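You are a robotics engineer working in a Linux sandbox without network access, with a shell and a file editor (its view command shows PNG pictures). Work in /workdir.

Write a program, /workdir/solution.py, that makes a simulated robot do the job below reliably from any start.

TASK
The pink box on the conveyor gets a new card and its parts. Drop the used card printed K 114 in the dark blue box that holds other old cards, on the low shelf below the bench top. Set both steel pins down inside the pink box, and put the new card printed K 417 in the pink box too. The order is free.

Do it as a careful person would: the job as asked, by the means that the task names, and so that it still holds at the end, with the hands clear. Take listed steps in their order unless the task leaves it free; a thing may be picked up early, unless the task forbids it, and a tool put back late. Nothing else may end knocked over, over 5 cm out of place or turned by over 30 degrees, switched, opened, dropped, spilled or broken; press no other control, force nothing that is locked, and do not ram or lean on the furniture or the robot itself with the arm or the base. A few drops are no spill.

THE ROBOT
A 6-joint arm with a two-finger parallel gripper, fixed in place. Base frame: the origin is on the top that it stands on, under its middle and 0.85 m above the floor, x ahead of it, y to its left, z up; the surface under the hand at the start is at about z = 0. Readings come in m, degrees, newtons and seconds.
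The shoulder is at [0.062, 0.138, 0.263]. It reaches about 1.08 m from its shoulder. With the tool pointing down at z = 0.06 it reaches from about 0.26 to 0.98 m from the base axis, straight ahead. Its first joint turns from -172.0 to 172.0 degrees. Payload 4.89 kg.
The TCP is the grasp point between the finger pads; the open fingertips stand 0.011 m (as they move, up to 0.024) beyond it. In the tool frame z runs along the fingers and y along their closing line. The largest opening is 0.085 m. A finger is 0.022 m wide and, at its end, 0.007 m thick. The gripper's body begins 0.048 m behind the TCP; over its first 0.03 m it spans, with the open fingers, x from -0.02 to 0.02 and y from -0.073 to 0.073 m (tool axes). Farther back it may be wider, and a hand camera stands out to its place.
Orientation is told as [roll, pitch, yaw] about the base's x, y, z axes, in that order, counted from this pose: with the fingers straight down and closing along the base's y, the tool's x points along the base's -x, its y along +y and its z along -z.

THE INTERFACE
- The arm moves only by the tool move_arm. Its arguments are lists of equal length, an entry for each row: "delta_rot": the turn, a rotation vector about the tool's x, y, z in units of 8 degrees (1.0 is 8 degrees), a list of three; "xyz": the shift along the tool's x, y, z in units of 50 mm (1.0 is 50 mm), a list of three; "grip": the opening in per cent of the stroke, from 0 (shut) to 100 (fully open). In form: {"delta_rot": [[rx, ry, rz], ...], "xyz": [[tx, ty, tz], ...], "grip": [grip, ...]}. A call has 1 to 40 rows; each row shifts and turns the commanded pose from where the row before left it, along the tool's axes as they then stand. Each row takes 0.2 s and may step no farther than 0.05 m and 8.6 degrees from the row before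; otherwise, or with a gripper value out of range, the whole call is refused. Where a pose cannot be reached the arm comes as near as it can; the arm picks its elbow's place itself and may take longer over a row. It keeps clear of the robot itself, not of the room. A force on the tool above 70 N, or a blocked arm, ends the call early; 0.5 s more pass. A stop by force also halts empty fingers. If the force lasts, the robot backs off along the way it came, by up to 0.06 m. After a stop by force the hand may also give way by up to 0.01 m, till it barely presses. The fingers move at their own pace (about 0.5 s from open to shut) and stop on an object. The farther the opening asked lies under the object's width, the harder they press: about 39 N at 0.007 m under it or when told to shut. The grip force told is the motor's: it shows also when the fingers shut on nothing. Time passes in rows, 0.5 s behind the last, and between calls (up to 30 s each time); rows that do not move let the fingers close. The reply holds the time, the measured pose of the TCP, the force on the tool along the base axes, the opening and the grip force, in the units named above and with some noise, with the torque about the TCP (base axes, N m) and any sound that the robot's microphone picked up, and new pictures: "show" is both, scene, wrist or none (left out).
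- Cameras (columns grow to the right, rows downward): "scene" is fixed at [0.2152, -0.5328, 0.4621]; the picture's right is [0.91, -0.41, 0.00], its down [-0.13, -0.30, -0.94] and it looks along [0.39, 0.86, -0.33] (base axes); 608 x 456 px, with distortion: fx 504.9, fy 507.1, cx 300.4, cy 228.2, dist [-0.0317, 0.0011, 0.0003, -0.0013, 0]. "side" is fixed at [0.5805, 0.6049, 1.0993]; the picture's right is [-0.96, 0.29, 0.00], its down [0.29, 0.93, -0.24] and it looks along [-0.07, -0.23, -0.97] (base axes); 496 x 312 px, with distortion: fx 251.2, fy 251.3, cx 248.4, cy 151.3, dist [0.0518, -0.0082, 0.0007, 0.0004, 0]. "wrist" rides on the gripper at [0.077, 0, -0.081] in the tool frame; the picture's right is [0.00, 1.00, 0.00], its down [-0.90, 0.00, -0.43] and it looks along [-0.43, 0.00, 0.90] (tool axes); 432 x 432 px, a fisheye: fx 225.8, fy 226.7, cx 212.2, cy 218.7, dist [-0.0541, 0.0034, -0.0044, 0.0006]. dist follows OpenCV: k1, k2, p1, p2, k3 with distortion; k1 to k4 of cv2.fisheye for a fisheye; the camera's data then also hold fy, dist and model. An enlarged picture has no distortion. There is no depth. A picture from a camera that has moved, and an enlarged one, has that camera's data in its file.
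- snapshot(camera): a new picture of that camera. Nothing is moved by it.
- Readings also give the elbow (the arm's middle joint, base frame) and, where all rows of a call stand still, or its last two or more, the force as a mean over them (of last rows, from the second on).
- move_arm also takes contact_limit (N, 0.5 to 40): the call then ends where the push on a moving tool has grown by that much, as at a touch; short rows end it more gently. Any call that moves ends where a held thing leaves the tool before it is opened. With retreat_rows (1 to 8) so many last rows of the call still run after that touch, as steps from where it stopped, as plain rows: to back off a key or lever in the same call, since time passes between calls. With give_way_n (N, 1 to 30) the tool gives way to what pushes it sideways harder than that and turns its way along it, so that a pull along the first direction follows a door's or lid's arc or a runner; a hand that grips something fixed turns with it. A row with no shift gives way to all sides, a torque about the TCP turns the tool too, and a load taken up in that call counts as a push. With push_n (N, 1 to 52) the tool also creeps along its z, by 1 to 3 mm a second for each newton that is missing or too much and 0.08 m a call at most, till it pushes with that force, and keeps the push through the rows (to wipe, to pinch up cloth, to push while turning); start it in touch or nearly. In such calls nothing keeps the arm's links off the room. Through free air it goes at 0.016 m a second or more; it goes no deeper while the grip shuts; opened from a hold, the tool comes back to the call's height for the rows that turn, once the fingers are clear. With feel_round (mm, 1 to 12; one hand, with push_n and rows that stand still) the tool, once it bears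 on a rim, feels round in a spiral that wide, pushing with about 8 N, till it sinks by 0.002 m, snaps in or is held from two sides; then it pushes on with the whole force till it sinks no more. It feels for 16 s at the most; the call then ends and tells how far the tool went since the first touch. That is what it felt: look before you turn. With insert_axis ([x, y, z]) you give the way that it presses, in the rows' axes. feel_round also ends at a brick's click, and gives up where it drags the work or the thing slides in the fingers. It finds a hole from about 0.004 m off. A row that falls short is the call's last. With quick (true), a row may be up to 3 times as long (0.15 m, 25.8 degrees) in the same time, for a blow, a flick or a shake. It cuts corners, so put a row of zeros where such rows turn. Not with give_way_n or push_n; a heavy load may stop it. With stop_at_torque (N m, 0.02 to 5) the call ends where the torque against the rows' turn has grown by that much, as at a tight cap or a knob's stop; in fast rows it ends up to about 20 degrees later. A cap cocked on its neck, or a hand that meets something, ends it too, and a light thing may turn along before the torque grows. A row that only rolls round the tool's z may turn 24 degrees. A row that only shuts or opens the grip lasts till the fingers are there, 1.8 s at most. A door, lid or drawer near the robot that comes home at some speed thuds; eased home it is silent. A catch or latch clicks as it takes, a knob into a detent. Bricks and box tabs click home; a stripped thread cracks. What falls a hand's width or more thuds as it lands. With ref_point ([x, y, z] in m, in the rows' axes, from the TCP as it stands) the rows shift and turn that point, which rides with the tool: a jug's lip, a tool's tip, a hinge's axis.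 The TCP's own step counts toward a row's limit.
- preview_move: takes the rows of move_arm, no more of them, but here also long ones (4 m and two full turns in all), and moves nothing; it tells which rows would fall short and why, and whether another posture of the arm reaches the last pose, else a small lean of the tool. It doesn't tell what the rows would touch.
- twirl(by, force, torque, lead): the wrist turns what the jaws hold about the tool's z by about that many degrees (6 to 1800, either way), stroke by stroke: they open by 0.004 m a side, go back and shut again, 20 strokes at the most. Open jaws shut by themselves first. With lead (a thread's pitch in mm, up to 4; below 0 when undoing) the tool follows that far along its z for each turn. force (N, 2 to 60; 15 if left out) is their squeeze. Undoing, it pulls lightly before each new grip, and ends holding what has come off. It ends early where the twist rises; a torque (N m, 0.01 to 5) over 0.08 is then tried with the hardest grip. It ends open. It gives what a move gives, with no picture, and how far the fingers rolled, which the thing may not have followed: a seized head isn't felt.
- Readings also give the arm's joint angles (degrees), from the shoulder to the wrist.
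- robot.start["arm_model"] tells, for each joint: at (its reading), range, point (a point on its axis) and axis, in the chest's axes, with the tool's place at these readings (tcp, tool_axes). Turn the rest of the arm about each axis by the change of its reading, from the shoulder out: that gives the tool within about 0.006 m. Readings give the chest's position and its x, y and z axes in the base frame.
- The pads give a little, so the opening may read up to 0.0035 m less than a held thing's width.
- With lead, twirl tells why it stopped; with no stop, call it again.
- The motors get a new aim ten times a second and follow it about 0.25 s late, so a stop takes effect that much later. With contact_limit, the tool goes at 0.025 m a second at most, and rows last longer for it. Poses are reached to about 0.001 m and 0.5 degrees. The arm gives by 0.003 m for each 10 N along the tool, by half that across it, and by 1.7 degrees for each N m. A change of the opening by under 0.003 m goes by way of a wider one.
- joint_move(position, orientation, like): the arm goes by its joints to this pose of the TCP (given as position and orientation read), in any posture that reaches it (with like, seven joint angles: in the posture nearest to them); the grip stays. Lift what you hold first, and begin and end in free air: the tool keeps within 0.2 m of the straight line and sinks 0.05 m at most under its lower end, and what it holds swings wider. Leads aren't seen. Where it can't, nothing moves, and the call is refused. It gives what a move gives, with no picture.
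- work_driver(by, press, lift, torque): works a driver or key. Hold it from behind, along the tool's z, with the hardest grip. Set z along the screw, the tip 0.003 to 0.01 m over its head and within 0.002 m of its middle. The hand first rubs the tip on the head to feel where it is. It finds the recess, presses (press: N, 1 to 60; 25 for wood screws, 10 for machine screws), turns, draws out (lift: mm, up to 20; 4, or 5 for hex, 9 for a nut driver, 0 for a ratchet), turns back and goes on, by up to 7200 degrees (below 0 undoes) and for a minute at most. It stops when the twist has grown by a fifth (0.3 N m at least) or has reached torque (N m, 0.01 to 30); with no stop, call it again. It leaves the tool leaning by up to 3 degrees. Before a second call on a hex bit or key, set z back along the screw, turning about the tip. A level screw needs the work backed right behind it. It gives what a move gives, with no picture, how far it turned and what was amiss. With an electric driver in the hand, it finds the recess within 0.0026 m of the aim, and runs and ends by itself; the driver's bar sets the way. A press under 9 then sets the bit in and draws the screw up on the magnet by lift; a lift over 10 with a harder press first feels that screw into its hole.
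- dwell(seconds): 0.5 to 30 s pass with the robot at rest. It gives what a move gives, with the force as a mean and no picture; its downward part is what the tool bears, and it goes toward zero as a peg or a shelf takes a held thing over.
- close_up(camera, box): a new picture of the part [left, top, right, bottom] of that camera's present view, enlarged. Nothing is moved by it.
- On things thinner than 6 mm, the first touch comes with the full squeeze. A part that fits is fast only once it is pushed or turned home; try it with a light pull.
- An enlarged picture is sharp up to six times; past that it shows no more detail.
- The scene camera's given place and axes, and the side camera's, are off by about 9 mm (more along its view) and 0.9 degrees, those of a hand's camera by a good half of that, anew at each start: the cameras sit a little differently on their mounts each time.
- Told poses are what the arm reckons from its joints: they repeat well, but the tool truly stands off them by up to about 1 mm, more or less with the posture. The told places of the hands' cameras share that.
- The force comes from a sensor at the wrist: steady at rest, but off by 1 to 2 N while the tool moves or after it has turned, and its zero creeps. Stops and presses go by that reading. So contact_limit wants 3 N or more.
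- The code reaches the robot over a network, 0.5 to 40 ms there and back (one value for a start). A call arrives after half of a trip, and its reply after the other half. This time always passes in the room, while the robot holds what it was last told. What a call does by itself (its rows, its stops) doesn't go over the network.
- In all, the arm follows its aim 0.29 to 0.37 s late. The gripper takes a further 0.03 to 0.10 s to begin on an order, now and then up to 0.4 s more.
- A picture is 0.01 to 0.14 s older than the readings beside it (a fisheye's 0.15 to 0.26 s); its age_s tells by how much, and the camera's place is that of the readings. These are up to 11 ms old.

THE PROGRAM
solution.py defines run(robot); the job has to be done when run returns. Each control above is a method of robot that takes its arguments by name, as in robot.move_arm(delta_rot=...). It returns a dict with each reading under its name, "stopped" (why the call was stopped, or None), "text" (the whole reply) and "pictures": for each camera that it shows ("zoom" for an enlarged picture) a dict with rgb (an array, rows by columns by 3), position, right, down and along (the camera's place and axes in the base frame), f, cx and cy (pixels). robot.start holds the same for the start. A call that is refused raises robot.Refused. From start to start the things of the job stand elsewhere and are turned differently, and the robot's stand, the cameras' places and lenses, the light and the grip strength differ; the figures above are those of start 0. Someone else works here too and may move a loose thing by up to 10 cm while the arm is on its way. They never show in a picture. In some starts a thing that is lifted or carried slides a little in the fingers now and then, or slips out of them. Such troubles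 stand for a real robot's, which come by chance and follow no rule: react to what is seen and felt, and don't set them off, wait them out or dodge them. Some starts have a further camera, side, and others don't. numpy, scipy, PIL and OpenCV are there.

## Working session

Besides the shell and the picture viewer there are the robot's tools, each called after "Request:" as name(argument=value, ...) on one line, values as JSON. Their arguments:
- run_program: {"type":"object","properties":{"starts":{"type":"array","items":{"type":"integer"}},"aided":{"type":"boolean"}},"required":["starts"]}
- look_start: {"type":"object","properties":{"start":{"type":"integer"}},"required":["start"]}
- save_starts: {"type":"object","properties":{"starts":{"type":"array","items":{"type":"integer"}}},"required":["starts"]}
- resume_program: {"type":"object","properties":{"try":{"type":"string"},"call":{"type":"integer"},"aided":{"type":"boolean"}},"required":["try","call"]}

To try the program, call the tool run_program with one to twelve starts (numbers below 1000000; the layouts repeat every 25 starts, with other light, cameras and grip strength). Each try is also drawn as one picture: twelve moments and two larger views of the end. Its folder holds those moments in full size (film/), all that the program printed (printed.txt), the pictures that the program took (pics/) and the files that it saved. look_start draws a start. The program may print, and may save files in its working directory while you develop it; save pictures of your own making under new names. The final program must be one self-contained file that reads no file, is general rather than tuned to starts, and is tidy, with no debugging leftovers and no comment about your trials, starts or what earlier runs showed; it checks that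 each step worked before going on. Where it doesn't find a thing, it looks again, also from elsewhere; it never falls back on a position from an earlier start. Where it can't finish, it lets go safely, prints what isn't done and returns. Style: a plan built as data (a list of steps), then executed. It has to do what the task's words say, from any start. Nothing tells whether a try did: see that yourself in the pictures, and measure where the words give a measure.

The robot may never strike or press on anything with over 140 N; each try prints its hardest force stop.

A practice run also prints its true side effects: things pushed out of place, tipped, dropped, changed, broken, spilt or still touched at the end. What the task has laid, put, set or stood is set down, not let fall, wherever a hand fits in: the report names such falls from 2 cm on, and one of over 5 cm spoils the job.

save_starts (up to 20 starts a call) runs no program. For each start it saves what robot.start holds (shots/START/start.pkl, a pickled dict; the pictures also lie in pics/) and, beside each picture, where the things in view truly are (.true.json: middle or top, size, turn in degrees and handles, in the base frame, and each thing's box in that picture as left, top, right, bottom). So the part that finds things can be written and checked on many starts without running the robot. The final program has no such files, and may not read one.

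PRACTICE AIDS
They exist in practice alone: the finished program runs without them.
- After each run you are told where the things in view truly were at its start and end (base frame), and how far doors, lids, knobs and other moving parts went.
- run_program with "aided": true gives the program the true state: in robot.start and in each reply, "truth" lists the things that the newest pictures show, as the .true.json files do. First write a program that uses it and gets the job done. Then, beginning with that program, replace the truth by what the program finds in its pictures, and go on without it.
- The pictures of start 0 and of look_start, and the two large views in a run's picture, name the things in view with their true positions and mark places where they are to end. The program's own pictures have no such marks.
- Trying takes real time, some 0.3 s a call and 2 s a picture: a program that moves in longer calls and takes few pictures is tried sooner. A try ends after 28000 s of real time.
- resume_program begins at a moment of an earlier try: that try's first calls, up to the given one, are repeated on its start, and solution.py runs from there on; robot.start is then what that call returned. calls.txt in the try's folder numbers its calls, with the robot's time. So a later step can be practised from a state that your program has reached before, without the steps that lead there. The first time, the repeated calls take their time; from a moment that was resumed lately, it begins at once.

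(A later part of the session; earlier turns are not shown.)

View /tmp/a.png

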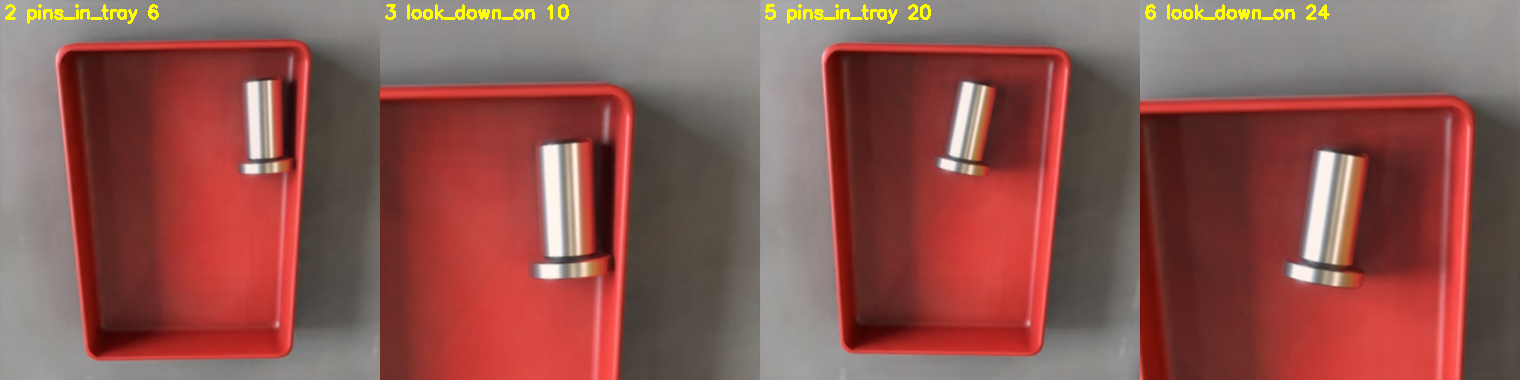

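```bash
cd /workdir && ls && ls dev runs | head -150 && wc dev/main.py && cat dev/harness.py dev/mk.sh dev/x1.py dev/xs.sh
```

```text
dev
pics
runs
shots
solution.py
start0
dev:
a.png
aided.py
aided2.py
b.png
base0.py
ds.py
geo.py
harness.py
l2.py
lg.py
main.py
main_v1.py
main_v2.py
mk.sh
mont.py
o1.py
o2.py
o3.py
o4.py
o5.py
o6.py
o7.py
per.py
plan0.py
pm.py
pp.py
sc0.png
sc1.png
si0.png
sm.sh
summ.py
t1.py
t10.py
t2.py
t3.py
t4.py
t5.py
t6.py
t7.py
t8.py
t9.py
t9.txt
wr0.png
x1.py
x2.py
x3.py
x4.py
xs.sh

runs:
003_start0
004_start0
005_start0
006_start0
007_start0
008_start6
008_start8
009_start0
010_start106
010_start107
010_start109
011_start100
011_start101
011_start104
011_start107
011_start108
011_start111
011_start112
011_start114
011_start117
011_start121
011_start123
011_start124
012_start100
012_start101
012_start104
012_start108
012_start114
012_start121
013_start132
013_start133
014_start131
014_start142
014_start143
014_start146
014_start158
014_start159
015_start150
015_start151
015_start152
016_start153
016_start154
016_start155
016_start160
016_start163
016_start165
017_start166
017_start169
017_start170
017_start172
018_start173
019_start176
020_start181
020_start182
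020_start184
020_start185
020_start186
020_start187
020_start189
020_start192
020_start198
020_start199
021_start200
021_start201
021_start202
021_start203
021_start204
021_start205
021_start208
021_start213
021_start215
021_start216
022_start203
022_start205
023_start104
023_start128
023_start130
024_start205
025_start205
 1250  7314 62824 dev/main.py


# ================= dev harness
import pickle as _pk, time as _tm, traceback as _tb, builtins as _bi
_LOG=[]; _OUT=[]; _T={}; _J=[]
def _say(*a): _bi.print(*a,file=open('out.txt','a'))
class _Proxy:
    def __init__(s,r): s._r=r; s.start=r.start; s.Refused=r.Refused; s.n=0; s.t=0; s.note(r.start)
    def note(s,r):
        new={}
        for t in r.get('truth',[]) or []:
            if 'size' in t: new.setdefault(t['name'],[]).append(t)
        _T.update(new); s.t=r.get('t',s.t)
    def __getattr__(s,k):
        def f(**kw):
            s.n+=1; r=getattr(s._r,k)(**kw); s.note(r)
            if k=='preview_move' and 'every' not in r['text']: _say('  preview',s.n,r['text'][:140])
            if r.get('stopped') or 'sound' in r['text']: _say('  stop',s.n,s.t,str(r.get('stopped'))[:70],r.get('position'),r.get('force'),r.get('grip_width'),r.get('grip_force'),r.get('sound'))
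            if 'left the tool' in str(r.get('stopped')): print('slip',s.n,r['position'],r['grip_width'],r['grip_force'])
            return r
        return f
_vo=Arm.view_of
def _view_of(self,p):
    v=_vo(self,p); import sys
    _LOG.append((sys._getframe(2).f_code.co_name,p,v.pose,v.opening,self.mount.copy(),dict(_T),self.robot.n)); return v
Arm.view_of=_view_of
def _err(p,*names):
    c=[t for n in names for t in _T.get(n,[])]
    if not c: return np.round(p,3)
    t=min(c,key=lambda t:np.linalg.norm(np.array(t['centre'])[:2]-p[:2])); A=_J[0].station.axes if _J[0].station else np.eye(3)
    return ((p-t['centre'])@A*1e3).round(1).tolist(),t['yaw']
def _spy(name,fmt):
    g=globals()[name]
    def f(*a,**k):
        t=_tm.time(); r=g(*a,**k); _say(' ',_J[0].robot.n,name,fmt(r,a),'%.1fs'%(_tm.time()-t)); return r
    globals()[name]=f
_spy('match_box',lambda r,a:(a[1].__name__,round(float(r[0]),2),round(r[1].yaw),_err(r[1].origin,{'is_pink':'plastic box','is_red':'parts tray','is_dark_blue':'small plastic box'}[a[1].__name__])))
_spy('read_cards',lambda r,a:[(k,int(o.good.sum()),round(o.frame.yaw,1),_err(o.frame.origin,'used card','box card')) for k,o in r.items()])
_spy('fit_mount',lambda r,a:((r[0][:3]*1e3).round(1),np.degrees(r[0][3:]).round(2),round(r[1]*1e3,2)))
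_spy('spot_posts',lambda r,a:[(p[1].round(3).tolist(),p[2].round(3).tolist()) for p in r]+[_err(a[1].origin,'plastic box'),round(a[1].yaw,2)])
_spy('spot_pins',lambda r,a:[(round(float(p.likeness),2),p.heading and round(p.heading),_err(p.middle,'steel pin')[0]) for p in r])
_spy('drop_poses',lambda r,a:[(round(float(drop_cost(p[None],a[1],a[3])[0]),4),a[0].into(p[:3]).round(3).tolist(),p[3:].round().tolist()) for p in r[:2]])
_tt=Arm.go
def _go(self,*way,**k):
    if len(way)>20 and len(self.load): _say('  route',self.robot.n,self.robot.t,_J[0].station.into(np.array(way)[:-1:4,:3])[:,:2].round(2).tolist())
    return _tt(self,*way,**k)
Arm.go=_go
_tk=Arm.take
def _take(self,*a,**k):
    _tk(self,*a,**k); _say('  take',self.robot.n,self.robot.t,self.pose.round(4).tolist(),self.reading['grip_width'],self.reading['grip_force'])
Arm.take=_take
_co=carry_out
def carry_out(job,step):
    _J[:]=[job]; _say('STEP',step.name,job.robot.n,job.robot.t); return _co(job,step)
_run=run
def run(robot):
    try: _run(_Proxy(robot))
    finally: _pk.dump(_LOG,open('log.pkl','wb'))
cd /workdir; cat dev/main.py dev/harness.py $@ > solution.py; python -c "import solution"

# experiment: let pins fall, and have the program find and pick them again
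_TRAY_SHARE=0.6; _N=8
def _chg(r,a):
    return [(round(float(k),3),round(1e3*min(np.linalg.norm((t['centre']-p)[:2]) for t in _T['steel pin']))) for k,p in sorted(r,key=lambda e:-e[0])[:5]]
_spy('spot_changes',_chg)
def _run(robot):
    job=Job(robot); arm=job.arm
    for step in PLAN[:6]: carry_out(job,step)
    rng=np.random.default_rng(int(abs(robot.start['pictures']['wrist']['rgb'].astype(int).sum()))%9999)
    fp=job.find_pin; go=job.grips_on
    def find():
        n=robot.n; p=fp(); t=min(_T['steel pin'],key=lambda t:np.linalg.norm(t['centre']-p.middle))
        _say('FOUND',len(_LOG)-1,robot.n-n,job.station.into(p.middle).round(3)[:2].tolist(),'tray',round(1e3*beyond(job.tray.into(p.middle),TRAY)),'hd',p.heading and round(wrap(p.heading-job.station.yaw)),round(float(p.likeness),2),'err',round(1e3*np.linalg.norm((p.middle-t['centre'])[:2])),'tilt',t['tilt']); return p
    def grips(pin):
        for pose,w,o in go(pin):
            _say('GRIP',round(w*1e3),round(o*1e3),((pin.middle-pose[:3])@about_z(pose[5])*1e3).round().astype(int)[:2].tolist(),'p%d'%pose[4]); yield pose,w,o
    job.find_pin=find; job.grips_on=lambda pin:_lazy(pin,go(pin))
    if rng.random()<0.8: carry_out(job,PLAN[6])
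    for it in range(_N):
        if not carry_out(job,Step('pick',Job.pick_pin,(),())): _say('FAIL pick'); break
        try:
            if rng.random()<_TRAY_SHARE:
                p=unwound(np.r_[job.tray.out([rng.uniform(-.05,.05),rng.uniform(-.03,.03),rng.uniform(0.06,0.14)]),0,0,outward(job.tray.yaw,job.tray.origin,90)]); job.travel(at_height(p,0.2)); p[3:5]=rng.normal(0,10,2).clip(-18,18); arm.go(p); arm.let_go(0.02)
            else:
                goal=unwound(np.r_[job.pink.out([0.05,-0.02,0.12]),0,0,job.pink.yaw]) if np.linalg.norm(job.station.into(arm.pose[:3])[:2])>0.4 else unwound(np.r_[at_height(job.tray.origin,0.24)-0.08*job.station.axes[:,0],0,0,job.pink.yaw])
                arm.go(at_height(arm.pose,0.24))
                ways=ways_across(arm.pose,goal,OVER_BOXES,job.obstacles(),arm.load,job.pitfalls)
                if not ways: _say('NOWAY'); ways=ways_across(arm.pose,goal,OVER_POSTS,job.obstacles(),arm.load,job.pitfalls)
                rows=arm.rows(ways[0],0.03,6)[:40]; k=int(rng.integers(2,len(rows)-2)); rows=rows[:k+4]; o=arm.orders(rows); o['grip']=[0 if i<k else 80 for i in range(len(rows))]
                arm.reading=robot.move_arm(**o); arm.load=NO_LOAD
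            arm.losses.append(arm.pose[:3]); _say('DROP')
        except Trouble as e: _say('FAIL',e)
        job.withdraw()
    else:
        for step in PLAN[6+len(job.pins_set):]: carry_out(job,step)
def _lazy(pin,grips):
    for pose,w,o in grips:
        _say('GRIP',round(w*1e3),round(o*1e3),((pin.middle-pose[:3])@about_z(pose[5])*1e3).round().astype(int)[:2].tolist(),'p%d'%pose[4]); yield pose,w,o
ATTEMPTS=3
for d in runs/$1; do echo == $d; sed -n '/STEP find the tray/,$p' $d/out.txt | grep -E "FOUND|FAIL|NOWAY|GRIP|take|left the" | sed -E 's/take [0-9]+ [0-9.]+ \[[^,]*,[^,]*,([^,]*),.*\] ([0-9.]+).*/take\1 \2/; s/.*left the tool.*/SLIP/; s/GRIP/G/' | cut -c1-90 | paste -sd' ' | sed 's/FOUND/\nF/g; s/  */ /g'; done
```

```bash
cd /workdir && sed -n 1,520p dev/main.py
```

```text
"""Give the pink box on the conveyor its new card and its two steel pins, and drop the used card with the old ones.

Things are found with the wrist camera, whose mount is first calibrated on the cards. A card is taken by its long
edges, so that it arches between the fingers. A pose is [x, y, z, roll, pitch, yaw] in the base frame (m, degrees).
"""
from collections import namedtuple
from contextlib import suppress
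from itertools import chain, islice, product

import cv2
import numpy as np
from scipy import ndimage
from scipy.optimize import least_squares
from scipy.spatial.transform import Rotation

USED_CARD, NEW_CARD = "K 114", "K 417"

# Sizes of the things, and heights of their rims and floors over the bench top.
CARD = np.array([0.210, 0.074])
PINK, PINK_INSIDE, PINK_RIM = np.array([0.297, 0.396]), np.array([0.260, 0.345]), 0.148
DARK, DARK_INSIDE, DARK_RIM = np.array([0.297, 0.198]), np.array([0.250, 0.165]), -0.149
TRAY, TRAY_RIM = np.array([0.170, 0.120]), 0.035
BIN, BIN_FROM_CARDS = np.array([0.150, 0.235]), np.array([-0.009, -0.012, 0.0])
FLOOR, BOX_DEPTH = 0.004, 0.144
PIN_LENGTH, TIP, SHAFT, FLANGE, FLANGE_LENGTH = 0.046, 0.018, 0.020, 0.030, 0.006
LYING_AXIS, BETWEEN_ROLLERS = 0.013, -0.011

# The card's form as blocks of print (x from, x to, y from, y to, darkness), and the strokes of its lettering.
CARD_PRINT = [(-0.099, -0.044, 0.017, 0.027, 0.6), (-0.025, 0.019, 0.017, 0.027, 0.5),
              (0.043, 0.093, 0.017, 0.027, 0.5), (-0.098, -0.025, -0.010, 0.007, 1.0),
              (0.048, 0.088, -0.010, 0.007, 1.0), (0.041, 0.094, -0.032, -0.017, 0.7),
              (-0.099, 0.024, -0.032, -0.016, 0.2)]
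NUMBER_FIELD = np.array([0.068, -0.0015, 0.0])
GLYPHS = {"K": [[(0, 0), (0, 8)], [(3, 0), (0, 4.5)], [(1.2, 3.3), (3, 8)]],
          "1": [[(0, 1.2), (1.4, 0), (1.4, 8)]],
          "4": [[(2.4, 8), (2.4, 0), (0, 6), (3, 6)]],
          "7": [[(0, 0), (2.8, 0), (1, 8)]],
          " ": []}

# The furniture as boxes in the station's frame: origin under the pink box, x along the conveyor, y across it.
CONVEYOR_EDGE, BENCH_EDGE, GAP_ENDS = -0.26, -0.55, (-0.33, 0.36)
FURNITURE = {"conveyor": ((-2, CONVEYOR_EDGE, -0.07), (2, 0.3, 0.025)),
             "brackets under it": ((-2, CONVEYOR_EDGE + 0.016, -0.10), (2, 0.3, 0)),
             "its leg": ((0.24, CONVEYOR_EDGE + 0.005, -1), (0.30, -0.2, 0)),
             "bench": ((-2, -0.8, -0.06), (2, BENCH_EDGE, 0)),
             "left wing and what stands on it": ((-2, BENCH_EDGE, -0.06), (GAP_ENDS[0], CONVEYOR_EDGE, 0.13)),
             "right wing and what stands on it": ((GAP_ENDS[1], BENCH_EDGE, -0.06), (2, CONVEYOR_EDGE, 0.13))}
RAIL = ((-2, CONVEYOR_EDGE, 0), (2, CONVEYOR_EDGE + 0.07, 0.025))
POST_HEIGHT = 0.39
OVER_POSTS, OVER_BOXES = 0.46, 0.24

# The robot.
TOOL_DOWN = np.diag([-1.0, 1.0, -1.0])
SHOULDER = np.array([0.06, 0.0, 0.263])
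UPPER_ARM, FOREARM = 0.425, 0.392
BASE_PLATE = ((-0.2, -0.222, 0.05), (0.168, 0.14, 0.113))
HAND_CAMERA = np.array([0.077, 0.0, -0.081])
HAND_BALLS = np.array(
    [(x, y, -z, 0.01) for x in (-0.008, 0.008) for y in (-0.06, 0.06) for z in np.linspace(0.036, 0.08, 4)]
    + [(x, 0, -z, 0.02) for x in (-0.037, 0.079) for z in (0.093, 0.108)]
    + [(0, 0, -z, 0.041) for z in np.arange(0.115, 0.27, 0.025)])
OPEN, ROUND_CARD, ON_CARD, SHUT = 0.085, 0.080, 0.067, 0.0


class Trouble(Exception):
    """A step did not work out."""


class Lost(Trouble):
    """What the hand held has left it."""


class OutOfReach(Trouble):
    """The arm has no clear way to a pose."""


# ---------------------------------------------------------------- geometry

def wrap(angle, period=360.0):
    return (angle + period / 2) % period - period / 2


def about_z(angle):
    return Rotation.from_euler("z", angle, degrees=True).as_matrix()


def tool_axes(poses):
    return Rotation.from_euler("xyz", np.asarray(poses, float)[..., 3:], degrees=True).as_matrix() @ TOOL_DOWN


def bearing(point):
    return np.degrees(np.arctan2(point[1] - SHOULDER[1], point[0] - SHOULDER[0]))


def outward(yaw, point, period=180.0):
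    """Of the directions that equal yaw but for the period, the one that points most nearly away from the robot."""
    return bearing(point) + wrap(yaw - bearing(point), period)


def at_height(pose, z):
    return np.r_[pose[:2], z, pose[3:]]


def backed_off(poses, distance):
    """The poses drawn back along the fingers."""
    return poses - np.concatenate([distance * tool_axes(poses)[..., 2], np.zeros_like(poses[..., 3:])], -1)


def grid(half, step):
    """Level points round the origin, laid out like a picture taken from above."""
    nx, ny = np.round(np.broadcast_to(half, 2) / step).astype(int)
    x, y = np.meshgrid(np.arange(-nx, nx + 1) * step, np.arange(ny, -ny - 1, -1) * step)
    return np.stack([x, y, np.zeros_like(x)], -1)


def beyond(points, size):
    """How far points lie outside a centred rectangle (negative inside it)."""
    return (np.abs(points[..., :2]) - size / 2).max(-1)


class Frame:
    """A level frame: a place and a turn about z."""

    def __init__(self, origin, yaw=0.0):
        self.origin, self.yaw, self.axes = np.array(origin, float), float(yaw), about_z(yaw)

    def out(self, points):
        return np.asarray(points, float) @ self.axes.T + self.origin

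    def into(self, points):
        return (np.asarray(points, float) - self.origin) @ self.axes


class View:
    """A picture with its camera; mount is the wrist camera's error as a shift and a turn in the tool's axes."""

    def __init__(self, picture, pose=None, opening=None, mount=None):
        self.picture, self.pose, self.opening, self.rgb = picture, pose, opening, picture["rgb"]
        self.eye = np.array(picture["position"], float)
        self.axes = Rotation.from_matrix(np.column_stack([picture[k] for k in ("right", "down", "along")])).as_matrix()
        if mount is not None:
            self.eye += tool_axes(pose) @ mount[:3]
            self.axes = Rotation.from_rotvec(tool_axes(pose) @ mount[3:]).as_matrix() @ self.axes
        self.focal = np.array([picture["f"], picture.get("fy", picture["f"])])
        self.centre = np.array([picture["cx"], picture["cy"]])
        self.fisheye = picture.get("model") == "fisheye"
        self.dist = np.array(picture.get("dist", np.zeros(4)), float)

    def remounted(self, mount):
        return View(self.picture, self.pose, self.opening, mount)

    def project(self, points, widest=1.0):
        local = (np.asarray(points, float) - self.eye) @ self.axes
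        radius = np.hypot(local[..., 0], local[..., 1]) + 1e-12
        angle = np.minimum(np.arctan2(radius, local[..., 2]), 1.2)
        spread, terms = (angle, self.dist) if self.fisheye else (np.tan(angle), self.dist[:2])
        spread = spread * np.polyval(np.r_[terms[::-1], 1], spread ** 2)
        pixels = local[..., :2] * (spread / radius)[..., None] * self.focal + self.centre
        return np.where(angle[..., None] < widest, pixels, -1e3)

    def on_level(self, pixels, z):
        flat = (np.reshape(pixels, (-1, 1, 2)) - self.centre) / self.focal
        flat = (cv2.fisheye if self.fisheye else cv2).undistortPoints(flat, np.eye(3), self.dist)
        rays = np.c_[flat[:, 0], np.ones(len(flat))] @ self.axes.T
        return self.eye + rays * ((z - self.eye[2]) / rays[:, 2:])

    def sample(self, points):
        """The colours at a sheet of points, and which of the points are in the picture."""
        pixels = self.project(points).astype(np.float32)
        seen = ((pixels >= 0) & (pixels <= np.array(self.rgb.shape[1::-1]) - 1)).all(-1)
        return cv2.remap(np.float32(self.rgb), pixels, None, cv2.INTER_LINEAR, borderMode=cv2.BORDER_REPLICATE), seen

    def past_hand(self, points, load=()):
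        """Which points are not hidden by the hand or by what it holds."""
        tool = tool_axes(self.pose)
        eye, rays = (self.eye - self.pose[:3]) @ tool, (points - self.eye) @ tool
        x, y = np.moveaxis(eye[:2] - rays[..., :2] * eye[2] / np.maximum(rays[..., 2:], 1e-3), -1, 0)
        hidden = (x < -0.04) | ((x < 0.028) & (np.abs(np.abs(y) - self.opening / 2 - 0.014) < 0.026))
        if len(load):
            hidden |= (x < max(load[:, 0].max(), 0.035) + 0.005) & (np.abs(y) < load[:, 1].max() + 0.004)
        return ~hidden


# ---------------------------------------------------------------- finding boxes, posts and pins

def colour_mask(rgb, hue_from, hue_to, saturation):
    hsv = cv2.cvtColor(cv2.GaussianBlur(np.float32(rgb), (0, 0), 1.0) / 255, cv2.COLOR_RGB2HSV)
    in_hue = (hsv[..., 0] - hue_from) % 360 < (hue_to - hue_from) % 360
    return in_hue & (hsv[..., 1] > saturation) & (hsv[..., 2] > 0.12)


def is_pink(rgb):
    return colour_mask(rgb, 285, 352, 0.3)


def is_red(rgb):
    return colour_mask(rgb, 342, 16, 0.35)


def is_yellow(rgb):
    return colour_mask(rgb, 30, 70, 0.45)


def is_dark_blue(rgb):
    rgb = cv2.GaussianBlur(rgb, (0, 0), 1.0)
    blueness = (rgb[..., 2] - rgb[..., :2].mean(-1)) / (rgb.mean(-1) + 6)
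    return blueness - np.percentile(blueness, 35) > 0.22


def redness(rgb):
    return np.clip((rgb[..., 0] - rgb[..., 1]) / (rgb[..., 0] + rgb[..., 1] + 20), 0, 0.25)


def turned(template, yaw):
    middle = (len(template) - 1) / 2
    turn = cv2.getRotationMatrix2D((middle, middle), float(yaw), 1)
    return cv2.warpAffine(np.float32(template), turn, template.shape)


def correlate(image, template):
    return cv2.filter2D(np.float32(image), -1, template, borderType=cv2.BORDER_CONSTANT)


def blobs(mask, least):
    """The connected parts of a mask that have at least so many pixels, largest first."""
    labels, count = ndimage.label(mask)
    sizes = np.bincount(labels.ravel())
    return [labels == k for k in sorted(range(1, count + 1), key=lambda k: -sizes[k]) if sizes[k] >= least]


def pink_hints(view):
    """Rough places within the arm's range where a picture shows much pink."""
    for blob in blobs(is_pink(view.rgb), 150)[:1]:
        place = view.on_level(np.argwhere(blob).mean(0)[::-1], PINK_RIM / 2)[0]
        if 0.3 < np.linalg.norm(place[:2]) < 1.4 and abs(bearing(place)) < 130:
            yield place


def match_box(view, is_colour, size, points, visible):
    """The coloured rim of this size that best fits a sheet of points: the share of it that is seen, and its frame."""
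    rgb, seen = view.sample(points)
    field = np.where(is_colour(rgb), 1, -1) * (seen & visible)
    distance = beyond(grid(np.hypot(*size) / 2 + 0.03, points[0, 1, 0] - points[0, 0, 0]), size)
    rim, surround = np.abs(distance + 0.011) < 0.011, np.abs(distance - 0.011) < 0.011
    best = (-1.0, None)
    for yaw in range(0, 180, 2):
        score = (correlate(field, turned(rim, yaw)) - correlate(field > 0, turned(surround, yaw))) / rim.sum()
        if score.max() > best[0]:
            best = (score.max(), Frame(points.reshape(-1, 3)[score.argmax()], yaw))
    return best


def difference(before, after, points, visible, slack=1):
    """How much the brightness at a sheet of points differs between two pictures, but for exposure and small shifts."""
    (then, seen_then), (now, seen) = before.sample(points), after.sample(points)
    seen &= seen_then & visible
    then, now = (cv2.GaussianBlur(np.log(rgb.mean(-1) + 15), (0, 0), 1.5) for rgb in (then, now))
    now -= np.median((now - then)[seen])
    return np.abs(now - now.clip(ndimage.minimum_filter(then, slack), ndimage.maximum_filter(then, slack))) * seen


def spot_changes(before, after, step=0.0012):
    """The strength and the place of each change of about a pin's size at the height of the bench top."""
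    points = grid(0.42, step) + at_height(before.eye, LYING_AXIS)
    change = difference(before, after, points, before.past_hand(points), slack=5)
    change = cv2.GaussianBlur(change, (0, 0), 0.01 / step) - cv2.GaussianBlur(change, (0, 0), 0.04 / step)
    peaks = (change == ndimage.maximum_filter(change, round(0.07 / step))) & (change > 0.015)
    return list(zip(change[peaks], points[peaks]))


def spot_posts(view, station):
    """Boxes round the places on the bench over which everything is yellow."""
    local = grid((1.0, 0.28), 0.005) + [0, CONVEYOR_EDGE - 0.28, 0]
    yellow = other = 0
    for z in np.linspace(0.02, 0.22, 6):
        points = station.out(local + [0, 0, z])
        rgb, seen = view.sample(points)
        seen &= view.past_hand(points)
        yellow, other = yellow + (seen & is_yellow(rgb)), other + (seen & ~is_yellow(rgb))
    return [(station, local[blob].min(0), local[blob].max(0) + [0, 0, POST_HEIGHT])
            for blob in blobs((yellow >= 4) & (other == 0), 20)]


Pin = namedtuple("Pin", "middle heading likeness")


def count_near(pin, others):
    return sum(np.linalg.norm((pin.middle - other.middle)[:2]) < 0.015 for other in others)


def pin_shapes():
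    """What a pin shows from above: its heading (None if on end) and its edges (height, complex points, normals)."""
    ring = np.exp(2j * np.pi * np.arange(30) / 30)
    yield None, [(PIN_LENGTH, ring * TIP / 2, ring), (FLANGE_LENGTH, ring * FLANGE / 2, ring)]
    yield None, [(PIN_LENGTH, arc * FLANGE / 2, arc) for arc in ring.reshape(6, -1)]
    across, gleams = np.linspace(0.065, 0.85, 7), np.tile([0.5, 0.15, 0.65, 0.3], 3)
    bulge = np.sqrt(1 - across ** 2)
    for tilt in np.radians(np.arange(40, 131, 10)):
        foot, neck, tip = 1.03 * np.sin(tilt) * (np.array([0, FLANGE_LENGTH, PIN_LENGTH - 0.0005]) - PIN_LENGTH / 2)
        shaft, flange, edges = np.linspace(neck, tip, 14)[1:-1], np.linspace(foot, neck, 6)[1:-1], []
        for side in (-1j, 1j):
            oval, normals = side * across - np.cos(tilt) * bulge, bulge - side * across * np.cos(tilt)
            edges += [(x + oval * width / 2, normals) for x, width in ((foot, FLANGE), (neck, FLANGE), (tip, TIP))]
            outline = np.r_[shaft + side * SHAFT / 2, flange + side * FLANGE / 2]
            streaks = shaft + (side * gleams - np.cos(tilt)) * SHAFT / 2
            edges += [(points, np.full(len(points), side)) for points in (outline, streaks)]
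        for heading in range(0, 360, 6):
            turn = np.exp(1j * np.radians(heading))
            yield heading, [(LYING_AXIS, turn * points, turn * normals) for points, normals in edges]


def edge_agreement(view, points, directions):
    """For each of so many directions, how plainly an edge faces that way at each point (from -1 to 1)."""
    rgb, seen = view.sample(points)
    down, right = np.gradient(cv2.GaussianBlur(np.log(rgb + 20), (0, 0), 1.2), axis=(0, 1))
    doubled = (right - 1j * down) ** 2
    strength = np.abs(doubled).sum(-1)
    field = seen * doubled.sum(-1) / (strength + 0.3 * cv2.GaussianBlur(strength, (0, 0), 5) + 0.001)
    return [np.float32((field * np.exp(-2j * np.pi * k / directions)).real) for k in range(directions)]


def spot_pins(view, place, half, least, step=0.0006, directions=30):
    """The upright or lying pins within a rectangle round a place on a floor, best first."""
    pad = round(0.032 / step)
    sheet = place.out(grid(half + pad * step, step))
    fields = {z: edge_agreement(view, sheet + [0, 0, z], directions) for z in (FLANGE_LENGTH, LYING_AXIS, PIN_LENGTH)}
    middles = sheet[pad:-pad, pad:-pad]
    rows, columns, _ = middles.shape
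    best, headings = np.zeros((rows, columns), np.float32), np.full((rows, columns), None)
    for heading, edges in pin_shapes():
        fits = np.zeros((len(edges), rows, columns), np.float32)
        for fit, (z, points, normals) in zip(fits, edges):
            cells = np.c_[pad - points.imag / step, pad + points.real / step, np.angle(normals) / np.pi * directions]
            for i, j, k in np.round(cells).astype(int).tolist():
                fit += fields[z][k % directions][i:i + rows, j:j + columns]
            fit /= len(points)
        score = (fits.mean(0) + fits.min(0)) / 2 - 0.08 * (heading is None)
        headings[score > best], best = heading, np.maximum(score, best)
    peaks = (best == ndimage.maximum_filter(best, round(0.04 / step))) & (best > least)
    pins = [Pin(middle + [0, 0, PIN_LENGTH / 2], None, likeness) if heading is None
            else Pin(middle + [0, 0, LYING_AXIS], place.yaw + heading, likeness)
            for middle, heading, likeness in zip(middles[peaks], headings[peaks], best[peaks])]
    return sorted(pins, key=lambda pin: -pin.likeness)


# ---------------------------------------------------------------- finding and reading cards

Outline = namedtuple("Outline", "frame view pixels good")


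def card_template(step):
    """How dark a card and its surround look from afar, and the area that this covers."""
    points = grid(0.12, step / 4)
    x, y = points[..., 0], points[..., 1]
    ink = np.float32(beyond(points, CARD) > 0)
    for x0, x1, y0, y1, darkness in CARD_PRINT:
        ink[(x > x0) & (x < x1) & (y > y0) & (y < y1)] = darkness
    return cv2.GaussianBlur(ink, (0, 0), 3.2)[::4, ::4], (beyond(points, CARD) < 0.007)[::4, ::4]


def spot_cards(view, centre, half, levels, yaws=range(0, 360, 5), least=0.5, step=0.004):
    """Rough frames of what looks like a card, best first; the size at which the print appears gives the height."""
    ink, area = card_template(step)
    found = []
    for z in levels:
        points = grid(half, step / 4) + np.r_[centre[:2], z]
        rgb, seen = view.sample(points)
        grey = cv2.GaussianBlur(rgb.mean(-1), (0, 0), 2.5)[::4, ::4]
        paper = cv2.dilate(grey, cv2.getStructuringElement(cv2.MORPH_ELLIPSE, (7, 7)))
        dark = np.minimum(1 - grey / (paper + 1), 0.35) * seen[::4, ::4]
        scores = []
        for yaw in yaws:
            template, weight = turned(ink, yaw), turned(area, yaw)
            weight /= weight.sum()
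            template -= (template * weight).sum()
            spread = correlate(dark ** 2, weight) - correlate(dark, weight) ** 2 + 0.002
            scores.append(correlate(dark, template * weight) / np.sqrt(spread * (template ** 2 * weight).sum()))
        best, turn = np.max(scores, 0), np.argmax(scores, 0)
        for i, j in np.argwhere((best == ndimage.maximum_filter(best, 15)) & (best > least)):
            found.append((best[i, j], Frame(points[4 * i, 4 * j], yaws[turn[i, j]])))
    cards = []
    for _, card in sorted(found, key=lambda entry: -entry[0]):
        pixel = view.project(card.origin)
        if all(beyond(other.into(view.on_level(pixel, other.origin[2])[0]), 1.4 * CARD) > 0 for other in cards):
            cards.append(card)
    return cards


def edge_points(size):
    """Points along the sides of a centred rectangle, and the outward normal at each."""
    along = np.linspace(-0.42, 0.42, 24)[:, None]
    normals = np.array([[1.0, 0, 0], [0, 1, 0], [-1, 0, 0], [0, -1, 0]])
    points = np.concatenate([n / 2 + along * [-n[1], n[0], 0] for n in normals]) * np.r_[size, 0]
    return points, np.repeat(normals, len(along), 0)


def edge_errors(view, pixels, frame, size):
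    points, normals = edge_points(size)
    return ((frame.into(view.on_level(pixels, frame.origin[2])) - points) * normals).sum(1)


def trace(view, frame, size, prepare, reaches, step):
    """Draw a level rectangle of known size onto the edges near it, searching less far at each round."""
    points, normals = edge_points(size)
    each = np.arange(len(points))
    for reach in reaches:
        sheet = grid(size / 2 + reach + 0.004, step)
        rgb, seen = view.sample(frame.out(sheet))
        offsets = np.arange(-reach, reach + step / 4, step / 4)
        probes = points[:, None] + normals[:, None] * offsets[:, None]
        cells = np.float32((probes - sheet[0, 0])[..., :2] * [1, -1] / step)
        profiles = np.atleast_3d(cv2.remap(cv2.GaussianBlur(prepare(rgb), (0, 0), 1.2), cells, None, cv2.INTER_CUBIC))
        slope = np.linalg.norm(ndimage.gaussian_filter1d(profiles, 2, axis=1, order=1), axis=2)
        edge = (slope * (1 - 0.6 * (offsets / reach) ** 2) * (1 - 0.3 * offsets / reach)).argmax(1)
        good = cv2.remap(np.uint8(seen), cells, None, cv2.INTER_NEAREST).all(1)
        good &= slope[each, edge] > 0.15 * np.percentile(slope[each, edge], 75)
        pixels = np.where(good[:, None], view.project(frame.out(probes[each, edge])), view.centre)
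        guess = np.r_[frame.origin, frame.yaw]

        def errors(x):
            off_edges = edge_errors(view, pixels, Frame(x[:3], x[3]), size)[good]
            return np.r_[off_edges, (x - guess) * [0.01, 0.01, 0.01, 1e-5]]

        fit = least_squares(errors, guess, loss="cauchy", f_scale=reach / 5, x_scale=[1, 1, 1, 500]).x
        frame = Frame(fit[:3], fit[3])
    return Outline(frame, view, pixels, good & (np.abs(edge_errors(view, pixels, frame, size)) < 2 * step))


def without_print(rgb):
    return cv2.morphologyEx(np.sqrt(rgb), cv2.MORPH_CLOSE, np.ones((9, 9)))


def lettering(text):
    image, x = np.zeros((120, 300), np.uint8), 2.0
    for letter in text:
        strokes = [np.array(stroke) + [x, 2] for stroke in GLYPHS[letter]]
        cv2.polylines(image, [np.int32(stroke * 10) for stroke in strokes], False, 1, 14)
        x = max([stroke[:, 0].max() for stroke in strokes], default=x) + 1.9
    return image


def signature(ink):
    x, y, width, height = cv2.boundingRect(ink)
    small = cv2.resize(np.float32(ink[y:y + height, x:x + width]), (72, 32), interpolation=cv2.INTER_AREA)
    return cv2.GaussianBlur(small, (0, 0), 1.2).ravel()


def read_number(view, card):
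    """Which of the job's two numbers is printed on a card, or None."""
    rgb, seen = view.sample(card.out(grid((0.027, 0.0105), 0.0003) + NUMBER_FIELD))
    grey = cv2.GaussianBlur(rgb.mean(-1), (0, 0), 1)
    ink = cv2.morphologyEx(np.uint8(grey < np.percentile(grey, [5, 80]).mean()), cv2.MORPH_OPEN, np.ones((5, 3)))
    _, labels, stats, _ = cv2.connectedComponentsWithStats(ink)
    ink &= stats[labels, cv2.CC_STAT_HEIGHT] > len(ink) / 2
    if not seen.all() or not ink.any():
        return None
    likeness, number = max((np.corrcoef(signature(ink), signature(lettering(text)))[0, 1], text)
                           for text in (USED_CARD, NEW_CARD))
    return number if likeness > 0.72 else None


def read_cards(view, centre):
    """The exact outlines of the job's cards near a point, by their numbers."""
    cards = {}
    for rough in spot_cards(view, centre, 0.22, centre[2] + np.array([-0.025, 0, 0.025])):
        closer = spot_cards(view, rough.origin, 0.14, rough.origin[2] + np.linspace(-0.02, 0.02, 9),
                            rough.yaw + np.array([-2, 0, 2]), least=0.6)
        for card in [c for c in closer if np.linalg.norm((c.origin - rough.origin)[:2]) < 0.04][:1]:
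            outline = trace(view, card, CARD, without_print, (0.006, 0.003, 0.0015), 0.0005)
            number = read_number(view, outline.frame)
            if number and outline.good.mean() > 0.7:
                cards.setdefault(number, outline)
    return cards


def fit_mount(sightings):
    """The camera mount and the cards' frames that make outlines seen from several poses agree, and the error left."""
    first = {number: outline.frame for cards in sightings for number, outline in cards.items()}
    guess = np.concatenate([np.zeros(6)] + [np.r_[frame.origin, frame.yaw] for frame in first.values()])

    def frames_of(x):
        return {number: Frame(row[:3], row[3]) for number, row in zip(first, x[6:].reshape(-1, 4))}

    def errors(x):
        frames = frames_of(x)
        return 1000 * np.concatenate([0.1 * x[:6]] + [
            edge_errors(outline.view.remounted(x[:6]), outline.pixels, frames[number], CARD)[outline.good]
            for cards in sightings for number, outline in cards.items()])

    fit = least_squares(errors, guess, loss="soft_l1", f_scale=0.5)
    return fit.x[:6], frames_of(fit.x), np.sqrt(np.mean(fit.fun ** 2)) / 1000


# ---------------------------------------------------------------- planning moves

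WORST_DROP = 0.045
NO_LOAD = np.zeros((0, 3))
PIN_LOAD = np.array([(x, y, 0.04) for x in (-0.012, 0.012) for y in (-0.012, 0.012)])


def card_load(lead):
    """Points of an arched card in the tool's frame; its middle lies lead ahead of the fingers, away from the camera."""
    return np.array([(x - lead, y, z) for x in np.linspace(-CARD[0] / 2, CARD[0] / 2, 7)
                     for y, z in ((-0.036, 0.009), (0, -0.009), (0.036, 0.009))])


def carried(poses, points):
    return poses[:, None, :3] + points @ tool_axes(poses).transpose(0, 2, 1)


def posture(poses):
    """The first joint's angle and the places of the two inner wrist joints at each pose."""
    along = tool_axes(poses)[:, :, 2]
    centre = poses[:, :3] - 0.242 * along
    x, y, _ = (centre - SHOULDER).T
    swing = np.arctan2(y, x) - np.arcsin(np.minimum(1, 0.134 / np.hypot(x, y)))
    across = np.c_[-np.sin(swing), np.cos(swing), 0 * swing]
    back = np.cross(across, along)
    middle = centre + 0.1 * back / np.linalg.norm(back, axis=1, keepdims=True)
    return np.degrees(swing), middle - 0.127 * across, middle
```

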